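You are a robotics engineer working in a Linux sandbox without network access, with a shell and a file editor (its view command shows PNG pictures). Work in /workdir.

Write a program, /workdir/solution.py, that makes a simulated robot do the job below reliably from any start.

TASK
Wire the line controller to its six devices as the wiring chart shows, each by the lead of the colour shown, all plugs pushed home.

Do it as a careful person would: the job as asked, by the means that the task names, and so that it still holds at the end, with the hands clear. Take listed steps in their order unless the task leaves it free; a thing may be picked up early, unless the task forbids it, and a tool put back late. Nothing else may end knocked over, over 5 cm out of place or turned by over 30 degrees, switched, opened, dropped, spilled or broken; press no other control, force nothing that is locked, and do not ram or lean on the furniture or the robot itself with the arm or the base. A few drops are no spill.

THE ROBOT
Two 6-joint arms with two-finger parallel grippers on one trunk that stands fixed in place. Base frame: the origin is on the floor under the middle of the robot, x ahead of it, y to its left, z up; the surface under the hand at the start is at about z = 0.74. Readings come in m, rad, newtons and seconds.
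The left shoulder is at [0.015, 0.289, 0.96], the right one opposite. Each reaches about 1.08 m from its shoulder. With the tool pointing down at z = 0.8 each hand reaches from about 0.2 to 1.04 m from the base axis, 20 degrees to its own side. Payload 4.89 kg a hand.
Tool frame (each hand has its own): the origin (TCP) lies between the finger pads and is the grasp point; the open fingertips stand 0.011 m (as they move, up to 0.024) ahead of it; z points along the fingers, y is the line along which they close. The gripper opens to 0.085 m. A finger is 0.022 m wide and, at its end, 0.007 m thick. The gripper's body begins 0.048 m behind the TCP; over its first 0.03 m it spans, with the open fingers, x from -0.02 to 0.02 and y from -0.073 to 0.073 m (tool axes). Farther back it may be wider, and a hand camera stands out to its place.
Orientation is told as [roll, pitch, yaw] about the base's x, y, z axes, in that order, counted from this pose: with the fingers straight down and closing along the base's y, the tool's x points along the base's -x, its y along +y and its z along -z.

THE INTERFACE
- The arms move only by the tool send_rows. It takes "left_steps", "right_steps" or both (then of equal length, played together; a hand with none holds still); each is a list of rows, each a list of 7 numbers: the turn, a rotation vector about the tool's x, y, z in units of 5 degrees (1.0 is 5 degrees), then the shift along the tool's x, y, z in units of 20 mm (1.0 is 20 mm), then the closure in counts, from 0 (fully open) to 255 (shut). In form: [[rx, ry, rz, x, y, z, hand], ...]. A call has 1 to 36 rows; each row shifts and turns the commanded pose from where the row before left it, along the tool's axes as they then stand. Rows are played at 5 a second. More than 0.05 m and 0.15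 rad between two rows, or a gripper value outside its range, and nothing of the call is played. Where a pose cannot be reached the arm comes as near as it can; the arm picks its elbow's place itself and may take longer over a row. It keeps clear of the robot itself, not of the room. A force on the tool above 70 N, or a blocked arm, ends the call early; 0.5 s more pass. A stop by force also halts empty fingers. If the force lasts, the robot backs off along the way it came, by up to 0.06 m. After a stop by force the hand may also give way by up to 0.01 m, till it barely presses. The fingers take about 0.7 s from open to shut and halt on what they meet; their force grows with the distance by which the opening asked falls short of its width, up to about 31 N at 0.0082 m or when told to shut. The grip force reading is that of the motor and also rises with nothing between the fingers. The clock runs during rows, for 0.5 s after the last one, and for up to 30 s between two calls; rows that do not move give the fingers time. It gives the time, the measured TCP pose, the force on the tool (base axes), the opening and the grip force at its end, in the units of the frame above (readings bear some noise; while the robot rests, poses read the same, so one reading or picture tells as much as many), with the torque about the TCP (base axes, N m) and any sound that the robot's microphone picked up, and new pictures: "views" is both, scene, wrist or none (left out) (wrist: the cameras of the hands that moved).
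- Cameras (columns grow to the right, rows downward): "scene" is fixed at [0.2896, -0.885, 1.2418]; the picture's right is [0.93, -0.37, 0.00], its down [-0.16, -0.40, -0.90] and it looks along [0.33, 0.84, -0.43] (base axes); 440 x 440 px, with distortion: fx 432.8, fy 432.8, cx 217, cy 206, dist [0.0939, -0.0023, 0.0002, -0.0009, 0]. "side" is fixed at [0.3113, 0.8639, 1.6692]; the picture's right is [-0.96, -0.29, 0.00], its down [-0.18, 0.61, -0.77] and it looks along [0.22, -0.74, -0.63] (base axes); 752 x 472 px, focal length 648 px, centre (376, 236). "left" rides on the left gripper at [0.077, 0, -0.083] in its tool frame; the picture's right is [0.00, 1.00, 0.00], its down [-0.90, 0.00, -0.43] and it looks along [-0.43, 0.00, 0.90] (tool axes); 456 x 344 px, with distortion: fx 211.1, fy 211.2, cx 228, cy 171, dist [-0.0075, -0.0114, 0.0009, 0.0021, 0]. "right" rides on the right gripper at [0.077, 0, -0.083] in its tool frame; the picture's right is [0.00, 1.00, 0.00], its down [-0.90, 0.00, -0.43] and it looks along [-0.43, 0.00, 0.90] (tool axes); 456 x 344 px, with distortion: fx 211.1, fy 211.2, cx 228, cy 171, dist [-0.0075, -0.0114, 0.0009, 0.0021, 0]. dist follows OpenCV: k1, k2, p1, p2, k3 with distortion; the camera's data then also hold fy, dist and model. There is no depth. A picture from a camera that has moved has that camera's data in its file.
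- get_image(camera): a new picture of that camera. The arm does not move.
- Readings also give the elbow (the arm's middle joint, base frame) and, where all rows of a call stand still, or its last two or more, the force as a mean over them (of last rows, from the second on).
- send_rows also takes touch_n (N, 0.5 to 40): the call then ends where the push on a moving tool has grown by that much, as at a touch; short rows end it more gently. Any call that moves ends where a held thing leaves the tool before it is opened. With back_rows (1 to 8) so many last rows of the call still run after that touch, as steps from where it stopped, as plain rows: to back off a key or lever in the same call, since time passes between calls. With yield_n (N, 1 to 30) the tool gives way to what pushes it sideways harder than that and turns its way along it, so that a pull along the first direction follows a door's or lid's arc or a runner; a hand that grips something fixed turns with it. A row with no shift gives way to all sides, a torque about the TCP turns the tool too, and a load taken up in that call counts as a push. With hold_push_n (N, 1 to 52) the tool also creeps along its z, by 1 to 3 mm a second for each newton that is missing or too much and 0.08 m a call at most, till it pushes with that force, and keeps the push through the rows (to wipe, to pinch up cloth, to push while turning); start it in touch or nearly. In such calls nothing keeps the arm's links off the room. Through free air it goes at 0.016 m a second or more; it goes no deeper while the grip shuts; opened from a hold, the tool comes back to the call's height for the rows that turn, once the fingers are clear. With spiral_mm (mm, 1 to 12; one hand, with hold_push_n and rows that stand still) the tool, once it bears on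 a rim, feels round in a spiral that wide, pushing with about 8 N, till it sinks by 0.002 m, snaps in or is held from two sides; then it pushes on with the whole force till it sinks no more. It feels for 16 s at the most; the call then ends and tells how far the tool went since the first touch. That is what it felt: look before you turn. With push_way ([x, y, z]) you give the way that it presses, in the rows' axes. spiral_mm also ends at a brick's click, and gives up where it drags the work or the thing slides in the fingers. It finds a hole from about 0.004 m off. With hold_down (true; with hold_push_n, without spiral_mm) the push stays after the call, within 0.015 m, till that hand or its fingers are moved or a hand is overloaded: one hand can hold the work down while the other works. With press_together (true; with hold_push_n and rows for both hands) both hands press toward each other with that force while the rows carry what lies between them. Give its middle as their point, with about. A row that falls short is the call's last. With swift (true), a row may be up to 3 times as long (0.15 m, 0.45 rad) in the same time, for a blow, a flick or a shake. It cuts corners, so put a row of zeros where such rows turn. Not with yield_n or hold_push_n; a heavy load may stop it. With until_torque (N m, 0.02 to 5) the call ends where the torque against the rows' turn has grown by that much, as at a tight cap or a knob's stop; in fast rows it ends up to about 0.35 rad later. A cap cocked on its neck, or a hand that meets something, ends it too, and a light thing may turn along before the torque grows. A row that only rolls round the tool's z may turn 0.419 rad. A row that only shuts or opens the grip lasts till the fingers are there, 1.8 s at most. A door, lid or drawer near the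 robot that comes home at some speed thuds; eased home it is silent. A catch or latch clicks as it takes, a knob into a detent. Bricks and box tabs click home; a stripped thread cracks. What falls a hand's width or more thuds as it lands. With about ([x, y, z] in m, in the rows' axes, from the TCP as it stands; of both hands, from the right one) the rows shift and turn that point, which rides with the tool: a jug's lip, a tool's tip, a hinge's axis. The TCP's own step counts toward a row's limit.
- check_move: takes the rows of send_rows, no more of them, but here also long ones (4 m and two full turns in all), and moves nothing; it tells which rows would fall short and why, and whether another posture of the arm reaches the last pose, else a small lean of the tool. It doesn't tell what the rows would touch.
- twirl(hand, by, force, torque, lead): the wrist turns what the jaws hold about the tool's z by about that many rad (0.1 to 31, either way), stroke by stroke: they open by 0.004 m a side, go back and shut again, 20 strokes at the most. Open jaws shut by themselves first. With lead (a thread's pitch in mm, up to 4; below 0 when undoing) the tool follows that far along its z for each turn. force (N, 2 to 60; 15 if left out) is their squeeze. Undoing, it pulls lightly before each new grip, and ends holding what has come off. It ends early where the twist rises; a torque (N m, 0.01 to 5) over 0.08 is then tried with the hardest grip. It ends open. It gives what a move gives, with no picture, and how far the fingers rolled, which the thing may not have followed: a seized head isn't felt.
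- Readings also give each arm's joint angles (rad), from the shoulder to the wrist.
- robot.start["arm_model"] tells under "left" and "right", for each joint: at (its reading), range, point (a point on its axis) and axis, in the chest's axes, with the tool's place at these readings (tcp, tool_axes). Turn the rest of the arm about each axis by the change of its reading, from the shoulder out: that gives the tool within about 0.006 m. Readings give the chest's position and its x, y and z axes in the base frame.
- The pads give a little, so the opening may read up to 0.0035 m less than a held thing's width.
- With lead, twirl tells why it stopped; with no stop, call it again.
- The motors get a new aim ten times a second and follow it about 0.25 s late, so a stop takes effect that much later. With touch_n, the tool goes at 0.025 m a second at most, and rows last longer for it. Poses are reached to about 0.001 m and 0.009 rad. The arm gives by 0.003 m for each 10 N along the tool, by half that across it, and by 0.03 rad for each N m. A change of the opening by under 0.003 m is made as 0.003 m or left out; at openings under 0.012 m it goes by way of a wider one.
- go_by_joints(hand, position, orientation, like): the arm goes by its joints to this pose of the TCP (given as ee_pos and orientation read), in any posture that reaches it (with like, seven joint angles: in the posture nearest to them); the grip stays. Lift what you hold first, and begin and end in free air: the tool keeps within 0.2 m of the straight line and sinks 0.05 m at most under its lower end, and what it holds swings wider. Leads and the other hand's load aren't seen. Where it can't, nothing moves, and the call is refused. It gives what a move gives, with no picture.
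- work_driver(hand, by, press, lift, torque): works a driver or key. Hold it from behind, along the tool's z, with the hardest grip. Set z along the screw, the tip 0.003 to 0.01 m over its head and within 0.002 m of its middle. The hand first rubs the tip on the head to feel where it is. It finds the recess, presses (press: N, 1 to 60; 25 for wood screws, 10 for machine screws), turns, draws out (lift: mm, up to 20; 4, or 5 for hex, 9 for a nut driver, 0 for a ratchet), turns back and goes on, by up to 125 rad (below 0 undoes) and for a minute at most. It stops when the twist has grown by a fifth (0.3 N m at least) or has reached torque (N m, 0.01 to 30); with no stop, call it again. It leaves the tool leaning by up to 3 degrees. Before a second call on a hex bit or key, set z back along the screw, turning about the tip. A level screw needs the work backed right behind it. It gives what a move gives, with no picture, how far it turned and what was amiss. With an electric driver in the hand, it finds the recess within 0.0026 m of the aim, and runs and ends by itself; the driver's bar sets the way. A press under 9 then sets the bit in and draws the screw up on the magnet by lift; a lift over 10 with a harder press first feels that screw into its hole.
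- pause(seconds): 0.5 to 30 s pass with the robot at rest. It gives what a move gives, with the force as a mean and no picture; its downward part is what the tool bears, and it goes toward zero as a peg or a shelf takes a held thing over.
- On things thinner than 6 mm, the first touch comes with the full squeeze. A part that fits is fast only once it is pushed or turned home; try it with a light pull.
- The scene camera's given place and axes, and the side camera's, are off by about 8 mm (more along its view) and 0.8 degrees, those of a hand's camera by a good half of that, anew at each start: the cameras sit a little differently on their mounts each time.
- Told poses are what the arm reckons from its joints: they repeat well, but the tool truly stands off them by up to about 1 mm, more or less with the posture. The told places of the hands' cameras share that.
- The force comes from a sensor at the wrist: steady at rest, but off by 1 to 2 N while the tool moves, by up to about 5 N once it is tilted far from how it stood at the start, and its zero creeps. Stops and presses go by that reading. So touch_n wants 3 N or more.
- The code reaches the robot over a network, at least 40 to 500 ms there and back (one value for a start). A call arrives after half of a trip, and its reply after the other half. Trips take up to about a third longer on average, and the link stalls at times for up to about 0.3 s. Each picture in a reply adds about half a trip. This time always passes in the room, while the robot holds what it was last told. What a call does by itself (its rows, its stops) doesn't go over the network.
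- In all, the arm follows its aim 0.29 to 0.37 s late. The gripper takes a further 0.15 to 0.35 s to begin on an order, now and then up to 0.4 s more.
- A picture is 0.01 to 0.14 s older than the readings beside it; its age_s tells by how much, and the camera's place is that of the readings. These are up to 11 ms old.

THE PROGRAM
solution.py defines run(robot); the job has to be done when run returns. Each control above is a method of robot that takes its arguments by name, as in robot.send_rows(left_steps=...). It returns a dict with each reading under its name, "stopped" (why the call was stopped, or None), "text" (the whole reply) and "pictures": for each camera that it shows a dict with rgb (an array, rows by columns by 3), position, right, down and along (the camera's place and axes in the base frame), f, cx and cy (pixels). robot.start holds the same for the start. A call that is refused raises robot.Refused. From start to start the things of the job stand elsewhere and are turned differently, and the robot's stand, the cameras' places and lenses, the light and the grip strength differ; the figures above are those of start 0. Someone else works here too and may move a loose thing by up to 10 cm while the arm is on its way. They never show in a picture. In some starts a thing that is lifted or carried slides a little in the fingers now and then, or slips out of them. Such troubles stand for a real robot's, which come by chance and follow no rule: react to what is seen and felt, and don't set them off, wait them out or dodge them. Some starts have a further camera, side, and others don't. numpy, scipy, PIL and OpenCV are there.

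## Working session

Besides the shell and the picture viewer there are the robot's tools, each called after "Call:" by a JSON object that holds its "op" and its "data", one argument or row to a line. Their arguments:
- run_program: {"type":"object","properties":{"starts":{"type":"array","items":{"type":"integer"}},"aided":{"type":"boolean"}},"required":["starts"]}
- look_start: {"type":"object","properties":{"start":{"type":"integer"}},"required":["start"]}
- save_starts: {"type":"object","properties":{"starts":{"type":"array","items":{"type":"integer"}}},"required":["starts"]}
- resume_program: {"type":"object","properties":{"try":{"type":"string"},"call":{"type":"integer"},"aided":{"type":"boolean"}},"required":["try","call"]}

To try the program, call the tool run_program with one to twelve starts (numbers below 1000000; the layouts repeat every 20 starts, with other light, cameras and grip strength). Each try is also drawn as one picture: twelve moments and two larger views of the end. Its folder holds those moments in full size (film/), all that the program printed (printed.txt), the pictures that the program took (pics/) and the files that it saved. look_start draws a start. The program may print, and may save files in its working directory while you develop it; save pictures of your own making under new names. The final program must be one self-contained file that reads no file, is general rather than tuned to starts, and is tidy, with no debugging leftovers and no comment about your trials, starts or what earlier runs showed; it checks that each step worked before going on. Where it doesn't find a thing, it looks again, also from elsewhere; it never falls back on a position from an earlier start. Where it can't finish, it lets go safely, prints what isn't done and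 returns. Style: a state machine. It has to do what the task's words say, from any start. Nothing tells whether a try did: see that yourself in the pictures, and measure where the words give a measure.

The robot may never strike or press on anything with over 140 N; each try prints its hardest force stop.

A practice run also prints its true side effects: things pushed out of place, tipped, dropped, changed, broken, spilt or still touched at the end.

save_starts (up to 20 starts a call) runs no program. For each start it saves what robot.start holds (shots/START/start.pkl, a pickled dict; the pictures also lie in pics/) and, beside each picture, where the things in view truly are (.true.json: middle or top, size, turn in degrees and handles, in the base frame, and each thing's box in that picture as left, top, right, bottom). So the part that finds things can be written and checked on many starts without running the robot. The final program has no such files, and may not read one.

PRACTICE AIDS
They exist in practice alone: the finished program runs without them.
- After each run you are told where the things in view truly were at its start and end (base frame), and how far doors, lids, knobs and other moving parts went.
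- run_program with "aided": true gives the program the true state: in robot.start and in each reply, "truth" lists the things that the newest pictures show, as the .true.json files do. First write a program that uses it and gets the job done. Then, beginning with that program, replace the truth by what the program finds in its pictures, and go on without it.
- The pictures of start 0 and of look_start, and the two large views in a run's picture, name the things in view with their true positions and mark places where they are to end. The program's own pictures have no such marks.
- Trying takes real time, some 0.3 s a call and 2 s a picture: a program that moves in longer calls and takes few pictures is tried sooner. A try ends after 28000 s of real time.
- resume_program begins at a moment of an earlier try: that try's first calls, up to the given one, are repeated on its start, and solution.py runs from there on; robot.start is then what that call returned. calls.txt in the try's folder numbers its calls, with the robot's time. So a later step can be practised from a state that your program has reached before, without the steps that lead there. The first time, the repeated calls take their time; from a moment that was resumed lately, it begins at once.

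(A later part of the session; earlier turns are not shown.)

View /workdir/tmp/m.png

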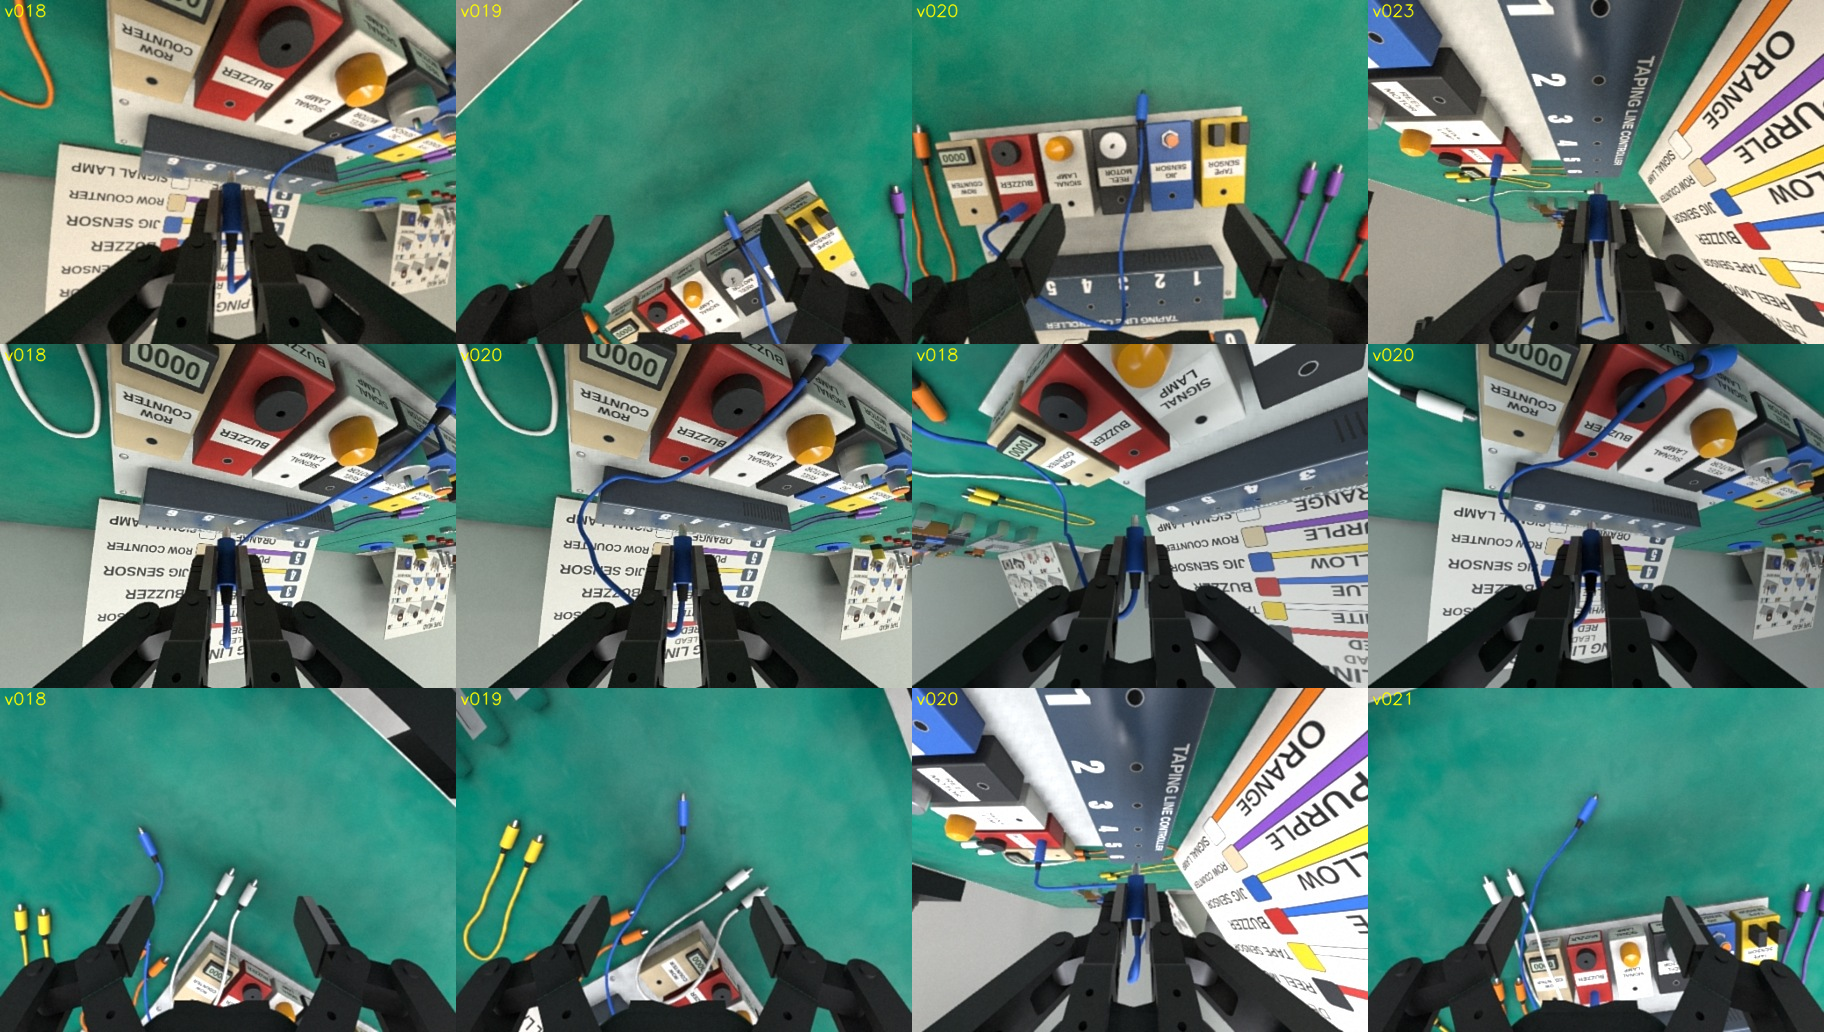

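```bash
cd /workdir; show(){ awk -v a=$2 -v b=$3 '{t=$1; gsub(/[\[\]]/,"",t); if (t+0>=a && t+0<=b) print}' runs/010_start$1/printed.txt | grep -vE '==|view' | sed 's/  */ /g' | cut -c1-110; echo; }; show 0 165 179.9; show 1 147 166; show 3 228 241; for s in 0 1 2 3; do grep -hE 'calibration' runs/010_start$s/printed.txt; done
```

```text
 165.5 r [ 0.661 -0.2222 0.8626] y25 t-45 e[ 0.8 -0.1 -0.7] F[ 0. -2. -0.4] g0.0122 
[166] slide -0.0022 96.0 28.0
 168.5 r [ 0.661 -0.2219 0.8166] y25 t-45 e[0.8 0.2 0.5] F[-0.2 -2. -0.5] g0.0122 
[168] hover error [0.6864 0.2318 0.4411]
 171.2 r [ 0.6597 -0.2225 0.8093] y25 t-45 e[-0.6 -0.4 2.1] F[-0.2 -2.5 4.1] g0.0122 
[171] probe 4 (0, 0) depth 1.7 push 4.6
 173.3 r [ 0.6599 -0.2226 0.8075] y25 t-45 e[-0.4 -0.5 4.3] F[-0.9 -2.4 7.7] g0.0122 
[173] push 0.008 depth 3.4 push 8.2 False
 175.4 r [ 0.6597 -0.223 0.8061] y25 t-45 e[-0.6 -0.9 7.9] F[-1.3 -2.6 16.2] g0.0122 
[175] push 0.013 depth 4.7 push 16.7 False
 177.3 r [ 0.6609 -0.2226 0.8016] y25 t-45 e[ 0.6 -0.5 6.4] F[ 1.7 -2. 12.7] g0.0122 ['heard: snap']
[177] push 0.016 depth 9.2 push 13.2 True
 178.6 r [ 0.6612 -0.2225 0.8018] y25 t-45 e[ 0.9 -0.4 -0.2] F[ 3.6 -2.4 -0.4] g0.0122 

 148.1 l [ 0.6632 -0.0737 0.8623] y26 t-45 e[ 0.3 -0.9 0.1] F[2.3 0.3 1.2] g0.0119 
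[148] slide -0.0002 68.0 12.0
 150.3 l [ 0.6633 -0.0723 0.8173] y26 t-45 e[0.4 0.5 0.3] F[1.6 0.7 0.8] g0.0119 
[150] hover error [0.3993 0.5701 0.3138]
 152.7 l [ 0.6623 -0.0728 0.8103] y26 t-45 e[-0.6 0.1 2.3] F[-0.1 1.5 4.8] g0.0119 
[153] probe 4 (0, 0) depth 1.6 push 4.0
 154.0 l [ 0.663 -0.0731 0.8153] y26 t-45 e[ 0.1 -0.2 0.3] F[1.9 0.4 1.5] g0.0119 
 156.2 l [ 0.6642 -0.0723 0.8114] y26 t-45 e[-0.1 -0.1 3.4] F[0.3 1.2 7.2] g0.0119 
[156] probe 4 (1.5, 0) depth 0.5 push 6.4
 157.5 l [ 0.6644 -0.0721 0.8148] y26 t-45 e[ 0.1 0.1 -0.2] F[2. 0.6 1.2] g0.0119 
 159.9 l [ 0.6615 -0.0731 0.8102] y26 t-45 e[-0. 0.4 2.2] F[1.8 1.3 5.1] g0.0119 
[160] probe 4 (-1.5, 0) depth 1.7 push 4.3
 161.8 l [ 0.6613 -0.0731 0.8094] y26 t-45 e[-0.2 0.4 5.4] F[ 0.8 2.6 11.5] g0.0119 
[162] push 0.008 depth 2.5 push 10.7 False
 163.6 l [ 0.6611 -0.0732 0.809 ] y26 t-45 e[-0.4 0.3 10. ] F[-0.3 4.2 18.8] g0.0119 
[164] push 0.013 depth 2.7 push 18.0 False
 165.2 l [ 0.6613 -0.073 0.8081] y26 t-45 e[-0.2 0.5 12.1] F[-1.3 5.4 23.9] g0.0119 
[165] push 0.016 depth 3.5 push 23.1 False

 229.1 r [ 0.663 -0.222 0.8624] y25 t-45 e[ 0.5 -0.4 -0.4] F[ 1.8 -4.7 -0.5] g0.0116 
[229] slide -0.0008 48.0 3.0
 231.6 r [ 0.6621 -0.2213 0.8171] y25 t-45 e[-0.4 0.3 0.1] F[ 1.1 -4.1 -0.9] g0.0116 
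[232] hover error [-0.5238 0.2365 0.0226]
 234.0 r [ 0.6627 -0.2221 0.8093] y25 t-45 e[ 0.1 -0.6 1.2] F[ 1.6 -4.2 2.1] g0.0116 
[234] probe 4 (0, 0) depth 2.7 push 3.0
 235.9 r [ 0.6625 -0.2221 0.8092] y25 t-45 e[-0.1 -0.6 5.1] F[-1.6 -6.7 11.3] g0.0116 
[236] push 0.008 depth 2.7 push 12.2 False
 237.8 r [ 0.6619 -0.2221 0.8088] y25 t-45 e[-0.7 -0.6 9.7] F[-2.5 -6.7 21.9] g0.0116 
[238] push 0.013 depth 2.9 push 22.8 False
 239.5 r [ 0.6614 -0.2223 0.8084] y25 t-45 e[-1.2 -0.8 12.3] F[-3.8 -7.9 25. ] g0.0116 
[240] push 0.016 depth 3.2 push 25.9 False

[21] calibration 44 [11, 12, 10, 11] [0.12 0.24 1.59] [ 678.8 -135.   738.8    4.    -1.3   -3.3   -3.    -4.9    1.8    2.3]
[43] calibration 46 [11, 12, 12, 11] [0.11 0.21 0.29] [ 677.7 -134.5  740.5   -1.    -1.5    4.7    5.6   -3.     0.8    2.5]
[18] calibration 44 [9, 12, 12, 11] [0.11 0.19 0.52] [680.2  14.9 739.9  -1.2   1.1  -2.7  -0.4  -4.2   3.9   4.3]
[37] calibration 45 [11, 12, 11, 11] [0.14 0.27 0.4 ] [679.1  15.9 740.7   6.5  -0.9   5.9   1.5  -5.2   3.6   7.2]
[16] calibration 46 [11, 12, 12, 11] [0.15 0.38 1.37] [578.7 -83.8 737.8  -7.9   1.8  -1.   -7.6  -9.    3.7   2.8]
[34] calibration 45 [10, 12, 12, 11] [0.14 0.29 0.45] [578.3 -85.8 740.4  -0.4   0.2  -0.5   2.4  -5.2   2.5  -0. ]
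[19] calibration 45 [11, 12, 11, 11] [0.11 0.29 1.01] [ 678.6 -135.1  738.3   -3.3    0.    -1.7   -3.1   -2.6    9.5    0.6]
[39] calibration 46 [11, 12, 12, 11] [0.1  0.2  0.29] [ 679.9 -134.1  740.    -2.9    4.1    1.6   -4.8   -8.4   -1.1    4.7]
```

```bash
cd /workdir && ls -la . src dev runs && wc -l src/*.py
```

```text
.:
total 100
drwxr-xr-x  9 agent agent  4096 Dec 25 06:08 .
drwxr-xr-x 22 root  root   4096 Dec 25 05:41 ..
drwxr-xr-x  2 agent agent  4096 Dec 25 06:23 dev
drwxr-xr-x  2 agent agent  4096 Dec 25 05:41 pics
drwxr-xr-x 25 agent agent  4096 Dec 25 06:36 runs
drwxr-xr-x 22 agent agent  4096 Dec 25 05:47 shots
-rw-r--r--  1 agent agent 58309 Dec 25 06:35 solution.py
drwxr-xr-x  2 agent agent  4096 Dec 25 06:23 src
drwxr-xr-x  3 agent agent  4096 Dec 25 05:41 start0
drwxr-xr-x  2 agent agent  4096 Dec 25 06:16 tmp

dev:
total 68
drwxr-xr-x 2 agent agent 4096 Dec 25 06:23 .
drwxr-xr-x 9 agent agent 4096 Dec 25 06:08 ..
-rw-r--r-- 1 agent agent 2292 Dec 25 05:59 base.py
-rw-r--r-- 1 agent agent  430 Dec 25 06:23 build.py
-rw-r--r-- 1 agent agent 1114 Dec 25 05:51 cam.py
-rw-r--r-- 1 agent agent 1612 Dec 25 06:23 hooks.py
-rw-r--r-- 1 agent agent  777 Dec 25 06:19 lib.py
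-rw-r--r-- 1 agent agent  653 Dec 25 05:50 mont.py
-rw-r--r-- 1 agent agent  563 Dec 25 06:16 prep.py
-rw-r--r-- 1 agent agent  510 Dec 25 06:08 t_board.py
-rw-r--r-- 1 agent agent  243 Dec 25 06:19 t_chart.py
-rw-r--r-- 1 agent agent 1188 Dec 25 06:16 t_chart0.py
-rw-r--r-- 1 agent agent 1443 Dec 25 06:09 t_col.py
-rw-r--r-- 1 agent agent 1673 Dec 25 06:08 t_geom.py
-rw-r--r-- 1 agent agent  799 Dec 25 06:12 t_ortho.py
-rw-r--r-- 1 agent agent 1806 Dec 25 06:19 t_plug.py
-rw-r--r-- 1 agent agent 3536 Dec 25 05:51 tri.py

runs:
total 100
drwxr-xr-x 25 agent agent 4096 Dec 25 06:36 .
drwxr-xr-x  9 agent agent 4096 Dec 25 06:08 ..
drwxr-xr-x  4 agent agent 4096 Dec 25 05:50 002_start0
drwxr-xr-x  4 agent agent 4096 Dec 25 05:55 003_start0
drwxr-xr-x  4 agent agent 4096 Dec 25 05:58 004_start0
drwxr-xr-x  4 agent agent 4096 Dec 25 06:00 005_start0
drwxr-xr-x  4 agent agent 4096 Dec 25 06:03 006_start20
drwxr-xr-x  4 agent agent 4096 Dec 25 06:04 006_start21
drwxr-xr-x  4 agent agent 4096 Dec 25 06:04 006_start22
drwxr-xr-x  4 agent agent 4096 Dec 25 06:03 006_start23
drwxr-xr-x  4 agent agent 4096 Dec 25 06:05 006_start24
drwxr-xr-x  4 agent agent 4096 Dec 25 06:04 006_start25
drwxr-xr-x  4 agent agent 4096 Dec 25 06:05 006_start26
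drwxr-xr-x  4 agent agent 4096 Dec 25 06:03 006_start27
drwxr-xr-x  4 agent agent 4096 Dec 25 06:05 006_start28
drwxr-xr-x  4 agent agent 4096 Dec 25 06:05 006_start29
drwxr-xr-x  4 agent agent 4096 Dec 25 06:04 006_start30
drwxr-xr-x  4 agent agent 4096 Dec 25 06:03 006_start31
drwxr-xr-x  4 agent agent 4096 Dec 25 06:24 007_start0
drwxr-xr-x  4 agent agent 4096 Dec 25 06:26 008_start0
drwxr-xr-x  4 agent agent 4096 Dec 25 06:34 009_start0
drwxr-xr-x  4 agent agent 4096 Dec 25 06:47 010_start0
drwxr-xr-x  4 agent agent 4096 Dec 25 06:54 010_start1
drwxr-xr-x  4 agent agent 4096 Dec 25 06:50 010_start2
drwxr-xr-x  4 agent agent 4096 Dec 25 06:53 010_start3

src:
total 80
drwxr-xr-x 2 agent agent  4096 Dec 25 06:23 .
drwxr-xr-x 9 agent agent  4096 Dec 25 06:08 ..
-rw-r--r-- 1 agent agent  1782 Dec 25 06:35 a_head.py
-rw-r--r-- 1 agent agent  4784 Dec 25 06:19 b_view.py
-rw-r--r-- 1 agent agent  7207 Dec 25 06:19 c_board.py
-rw-r--r-- 1 agent agent  6325 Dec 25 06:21 d_leads.py
-rw-r--r-- 1 agent agent  4021 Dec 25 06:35 e_chart.py
-rw-r--r-- 1 agent agent  6606 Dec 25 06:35 f_arm.py
-rw-r--r-- 1 agent agent  4979 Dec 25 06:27 g_plan.py
-rw-r--r-- 1 agent agent 20997 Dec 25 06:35 h_job.py
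   55 src/a_head.py
  102 src/b_view.py
  133 src/c_board.py
  126 src/d_leads.py
   73 src/e_chart.py
  155 src/f_arm.py
   91 src/g_plan.py
  402 src/h_job.py
 1137 total
```

```bash
cd /workdir && cat src/a_head.py src/b_view.py src/c_board.py
```

```text
"""Wire the line controller to its six devices as the chart shows.

Every plug is taken off the bench with the hand leaning 45 degrees over its cord, so that a quarter
turn of the wrist stands it upright; it is then pushed into its socket until it snaps.
"""
import copy

import cv2
import numpy as np
from scipy.optimize import least_squares, linear_sum_assignment
from scipy.spatial.transform import Rotation

HANDS = ('left', 'right')
SIDE = {'left': 1, 'right': -1}
UP = np.array([0.0, 0.0, 1.0])
DOWN = np.diag([-1.0, 1.0, -1.0])
BENCH_Z = 0.74
CAMERA_AT = np.array([0.077, 0.0, -0.083])

# The board, in its own frame: origin on the bench under the middle of the device sockets, x toward
# the controller, y to the left. Sockets 0-5 are the devices' and 6-11 the ports 1-6, from the left.
DEVICE_TOP, PORT_TOP = 0.035, 0.049
SOCKETS = np.array([[0.0, 0.053 * (2.5 - i), DEVICE_TOP] for i in range(6)]
                   + [[0.120, 0.040 * (2.5 - i), PORT_TOP] for i in range(6)])
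PLATE = (-0.084, 0.164, -0.162, 0.162)
CONTROLLER = (0.081, 0.154, -0.129, 0.129)
DEVICE_ROW = (-0.074, 0.016, -0.156, 0.156)


def unit(v):
    return np.asarray(v, float) / np.linalg.norm(v)


def turn_z(angle):
    return Rotation.from_euler('z', angle).as_matrix()


def heading(angle):
    return np.array([np.cos(angle), np.sin(angle), 0.0])


def bearing(way):
    return np.arctan2(way[1], way[0])


def tool_axes(yaw=0.0, tilt=0.0):
    """Tool frame turned by yaw; a positive tilt swings the fingers toward the camera's side."""
    return Rotation.from_euler('ZY', [yaw, tilt]).as_matrix() @ DOWN


def within(points, box, margin=0.0):
    x, y = points[..., 0], points[..., 1]
    return (x > box[0] - margin) & (x < box[1] + margin) & (y > box[2] - margin) & (y < box[3] + margin)


# ---------------------------------------------------------------- pictures

class Camera:
    """What is learnt about a hand camera: its error on the mount and its colour cast."""

    def __init__(self):
        self.mount = np.zeros(6)
        self.balance = np.ones(3, np.float32)
        self.level = 130.0


class View:
    """One picture of a hand camera, with its geometry."""

    def __init__(self, picture, camera, gap):
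        self.camera = camera
        self.raw = np.asarray(picture['rgb'], np.float32)
        self.told_place = np.array(picture['position'], float)
        u, _, vt = np.linalg.svd(np.array([picture['right'], picture['down'], picture['along']], float).T)
        self.told_axes = u @ vt
        self.focal = np.array([picture['f'], picture.get('fy', picture['f'])], float)
        self.centre = np.array([picture['cx'], picture['cy']], float)
        self.dist = np.array(picture.get('dist', [0.0] * 5), float)
        self.free = self.clear_of_hand(gap)
        self.cache = {}

    def clear_of_hand(self, gap):
        """Mask of the pixels that the hand's own fingers and body leave free."""
        height, width = self.raw.shape[:2]
        dark = (cv2.blur(self.raw, (3, 3)).max(axis=2) < 62).astype(np.uint8)
        dark[:height // 2] = 0
        _, labels = cv2.connectedComponents(cv2.morphologyEx(dark, cv2.MORPH_OPEN, np.ones((5, 5), np.uint8)))
        hand = np.isin(labels, np.setdiff1d(labels[-4], [0])).astype(np.uint8)
        tip = 0.024 - 0.013 * (gap / 0.085) ** 2
        for side in (-1, 1):
            box = np.array([[x, side * (gap / 2 + y), z] for x in (-0.012, 0.012) for y in (-0.001, 0.010)
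                            for z in (tip + 0.001, tip - 0.05)]) - CAMERA_AT
            local = box @ np.array([[0, 1, 0], [-0.903, 0, -0.43], [-0.43, 0, 0.903]]).T - self.camera.mount[:3]
            cv2.fillConvexPoly(hand, cv2.convexHull(self.to_pixels(local).astype(np.int32)), 1)
        free = 1 - cv2.dilate(hand, np.ones((9, 9), np.uint8))
        free[[0, -1]] = free[:, [0, -1]] = 0
        return free.astype(np.float32)

    @property
    def rgb(self):
        return np.minimum(self.raw * self.camera.balance, 255 * self.camera.balance.min())

    @property
    def shade(self):
        """The picture in units of the bench's green, which evens out the exposure."""
        if 'shade' not in self.cache:
            rgb = self.rgb
            green = rgb[..., 1][(greenness(rgb) > 0.9) & (self.free > 0)]
            if len(green) > 8000:
                self.camera.level = float(np.percentile(green, 60))
            self.cache['shade'] = rgb / np.float32(self.camera.level)
        return self.cache['shade']

    def layers(self, colour):
        """Two images in one: the likeness to a lead's colour, and to the black of a plug's sleeve."""
        if colour not in self.cache:
            self.cache[colour] = cv2.merge([likeness(self.shade, colour), ramp(self.shade.max(axis=2), 0.85, 0.45)])
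        return self.cache[colour]

    def pose(self, mount=None):
        mount = self.camera.mount if mount is None else mount
        return (self.told_place + self.told_axes @ mount[:3],
                self.told_axes @ Rotation.from_rotvec(mount[3:]).as_matrix())

    def to_pixels(self, local):
        depth = np.maximum(local[..., 2], 1e-3)
        x, y = np.clip(local[..., 0] / depth, -2, 2), np.clip(local[..., 1] / depth, -2, 2)
        k1, k2, p1, p2, k3 = self.dist
        r = x * x + y * y
        gain = 1 + r * (k1 + r * (k2 + r * k3))
        return np.stack([x * gain + 2 * p1 * x * y + p2 * (r + 2 * x * x),
                         y * gain + p1 * (r + 2 * y * y) + 2 * p2 * x * y], -1) * self.focal + self.centre

    def project(self, points, mount=None):
        place, axes = self.pose(mount)
        return self.to_pixels((np.asarray(points) - place) @ axes)

    def sample(self, points, image=None):
        """Values of the picture (or of an image like it) at a 2-D array of points, and where they are seen."""
        pixels = self.project(points).astype(np.float32)
        values = cv2.remap(self.rgb if image is None else image, pixels, None, cv2.INTER_LINEAR,
                           borderMode=cv2.BORDER_REPLICATE)
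        return values, cv2.remap(self.free, pixels, None, cv2.INTER_NEAREST) > 0


def grid(box, z, step):
    """Points of a level rectangle; rows run along x, columns along y."""
    x, y = np.meshgrid(np.arange(box[0], box[1], step), np.arange(box[2], box[3], step), indexing='ij')
    return np.stack([x, y, np.full_like(x, z)], -1)


def greenness(rgb):
    """About 1 on the green bench top, 0 on anything else."""
    r, g, b = np.moveaxis(rgb, -1, 0)
    return np.clip(np.minimum((g - r) / (g + 10) - 0.15, (g - b) / (g + 10) + 0.12) * 5, 0, 1)


# ---------------------------------------------------------------- the board

class Frame:
    """An upright frame that stands on the bench."""

    def __init__(self, x, y, z, yaw):
        self.origin, self.yaw = np.array([x, y, z]), yaw
        self.axes = turn_z(yaw)

    def to_base(self, points):
        return np.asarray(points) @ self.axes.T + self.origin

    def to_local(self, points):
        return (np.asarray(points) - self.origin) @ self.axes


def spot_board(views):
    """Rough pose of the board: a dark controller and a row of devices on a light plate."""
    step, reach = 0.004, 0.2
    area = (0.25, 1.15, -0.6, 0.6)
    layers = []
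    for z, measure in ((0.0, 'green'), (DEVICE_TOP, 'green'), (0.005, 'light'), (PORT_TOP, 'slate')):
        points = grid(area, BENCH_Z + z, step)
        total, count = np.zeros(points.shape[:2], np.float32), np.full(points.shape[:2], 1e-3, np.float32)
        for view in views:
            rgb, seen = view.sample(points)
            level = np.percentile(view.rgb[view.free > 0].min(axis=1), 97)
            green = greenness(rgb)
            value = {'green': green > 0.5,
                     'light': rgb.min(axis=2) > 0.55 * level,
                     'slate': (green < 0.5) & (rgb.max(axis=2) < 0.65 * level) & (rgb[..., 2] > 1.1 * rgb[..., 0])}
            total += (2.0 * value[measure] - 1) * seen
            count += seen
        layers.append(total / count)
    patch = grid((-reach, reach + step / 2, -reach, reach + step / 2), 0.0, step)
    best = (-1.0, None)
    for yaw in np.radians(np.arange(-30, 30.1, 1.5)):
        local = patch @ turn_z(yaw)
        trough = within(local, (0.035, 0.06, -0.15, 0.15))
        stencils = (1.0 * (within(local, PLATE, 0.025) & (local[..., 0] < 0.15)) - 2.0 * within(local, PLATE, 0.01)
                    + 1.0 * within(local, (-0.07, 0.17, -0.147, 0.147), 0.005),
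                    -1.0 * within(local, DEVICE_ROW, -0.004),
                    1.0 * trough - 1.0 * within(local, CONTROLLER, -0.015),
                    2.0 * within(local, CONTROLLER) - 1.0 * within(local, (0.095, 0.154, -0.129, 0.129), 0.012))
        score = sum(cv2.matchTemplate(layer, (stencil / np.abs(stencil).sum()).astype(np.float32), cv2.TM_CCORR)
                    for layer, stencil in zip(layers, stencils)) / len(layers)
        i, j = np.unravel_index(score.argmax(), score.shape)
        if score[i, j] > best[0]:
            best = (score[i, j], Frame(area[0] + reach + i * step, area[2] + reach + j * step, BENCH_Z, yaw))
    return best[1] if best[0] > 0.45 else None


def socket_response(view, board, index, reach):
    """How much each spot within reach of a socket's supposed place looks like a small disc on a plain top."""
    step, pad = 0.0005, 14
    half = int(round(reach / step)) + pad
    offsets = grid((-half * step, (half + 0.5) * step) * 2, 0.0, step)
    rgb, seen = view.sample(board.to_base(SOCKETS[index] + offsets))
    rgb = np.log(rgb + 25)
    radius = np.hypot(*np.mgrid[-pad:pad + 1, -pad:pad + 1]) * step

    def mean(image, inner, outer):
        kernel = np.clip((outer - radius) / step + 0.5, 0, 1) * np.clip((radius - inner) / step + 0.5, 0, 1)
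        return cv2.filter2D(image, -1, (kernel / kernel.sum()).astype(np.float32))

    around, square = mean(rgb, 0.0045, 0.0068), (rgb * rgb).sum(axis=2)
    rough = mean(square, 0.0045, 0.0068) - (around * around).sum(axis=2)
    differs = mean(square, -1, 0.0034) + ((around - 2 * mean(rgb, -1, 0.0034)) * around).sum(axis=2)
    response = np.sqrt(np.maximum(differs, 0)) - 1.3 * np.sqrt(np.maximum(rough, 0))
    response[mean(seen.astype(np.float32), -1, 0.0068) < 0.999] = 0
    return response[pad:-pad, pad:-pad], offsets[pad:-pad, pad:-pad]


def centre_of_socket(view, board, index, offset):
    """Refine a socket's place to the point about which its picture is symmetric; None where there is none."""
    rings = np.array([r * heading(a) for r in np.arange(0.001, 0.0051, 0.0005) for a in np.arange(12) * np.pi / 12])
    image = np.log(cv2.GaussianBlur(view.rgb, (0, 0), 0.6) + 25)
    for step in (0.0004, 0.0001):
        trials = offset + grid((-4 * step, 4.5 * step) * 2, 0.0, step).reshape(-1, 1, 3)
        one, _ = view.sample(board.to_base(SOCKETS[index] + trials + rings), image)
        other, _ = view.sample(board.to_base(SOCKETS[index] + trials - rings), image)
        both = np.concatenate([one, other], axis=1)
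        skew = ((one - other) ** 2).mean(axis=(1, 2)) / (both.var(axis=1).mean(axis=1) + 1e-5)
        offset = trials[skew.argmin(), 0]
    return board.to_base(SOCKETS[index] + offset) if skew.min() < 0.45 else None


def sight_sockets(view, board, reach):
    """Pixels of the sockets that a view shows, by index, when the board is known to within reach."""
    maps = [socket_response(view, board, index, reach + 0.003) for index in range(12)]
    offsets = maps[0][1]
    widened = [cv2.dilate(np.clip(response, 0, 0.15), np.ones((7, 7), np.uint8)) for response, _ in maps]
    best = (-1.0, None)
    for slant in np.linspace(-1, 1, 9) * reach * 4:
        shifts = slant * np.cross(UP, SOCKETS - SOCKETS.mean(axis=0))
        total = sum(np.roll(response, -np.round(shift[:2] / 0.0005).astype(int), (0, 1))
                    for response, shift in zip(widened, shifts))
        total = cv2.blur(total, (5, 5))
        if total.max() > best[0]:
            best = (total.max(), offsets[np.unravel_index(total.argmax(), total.shape)] + shifts)
    sightings = {}
    for index, ((response, _), expected) in enumerate(zip(maps, best[1])):
        response = response * (np.linalg.norm(offsets - expected, axis=2) < 0.004)
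        if response.max() > 0.04:
            point = centre_of_socket(view, board, index, offsets[np.unravel_index(response.argmax(), response.shape)])
            if point is not None:
                sightings[index] = view.project(point)
    return sightings


def calibrate(views, board):
    """Fit the board's pose and the camera's mount to the sockets in views from several sides."""
    camera = views[0].camera
    prior = np.array([0.004] * 3 + [0.008] * 3)
    for reach in (0.014, 0.003):
        sightings = [(view, sight_sockets(view, board, reach)) for view in views]
        sightings = [(view, list(found), np.array(list(found.values()))) for view, found in sightings if len(found) > 3]
        if len(sightings) < 3:
            return None

        def misses(x):
            sockets = Frame(*x[:4]).to_base(SOCKETS)
            return np.concatenate([view.project(sockets[indices], x[4:]) - pixels
                                   for view, indices, pixels in sightings])

        fit = least_squares(lambda x: np.r_[misses(x).ravel(), 0.4 * x[4:] / prior, 0.4 * (x[2] - BENCH_Z) / 0.01],
                            np.r_[board.origin, board.yaw, camera.mount], loss='soft_l1', f_scale=0.4, x_scale=1e-3)
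        board, camera.mount = Frame(*fit.x[:4]), fit.x[4:]
    errors = np.linalg.norm(misses(fit.x), axis=1)
    debug('calibration', len(errors), [len(s[1]) for s in sightings], np.percentile(errors, [50, 90, 100]).round(2), (fit.x * 1000).round(1))  # DEV
    return board if (errors < 1.0).sum() >= 22 else None
```

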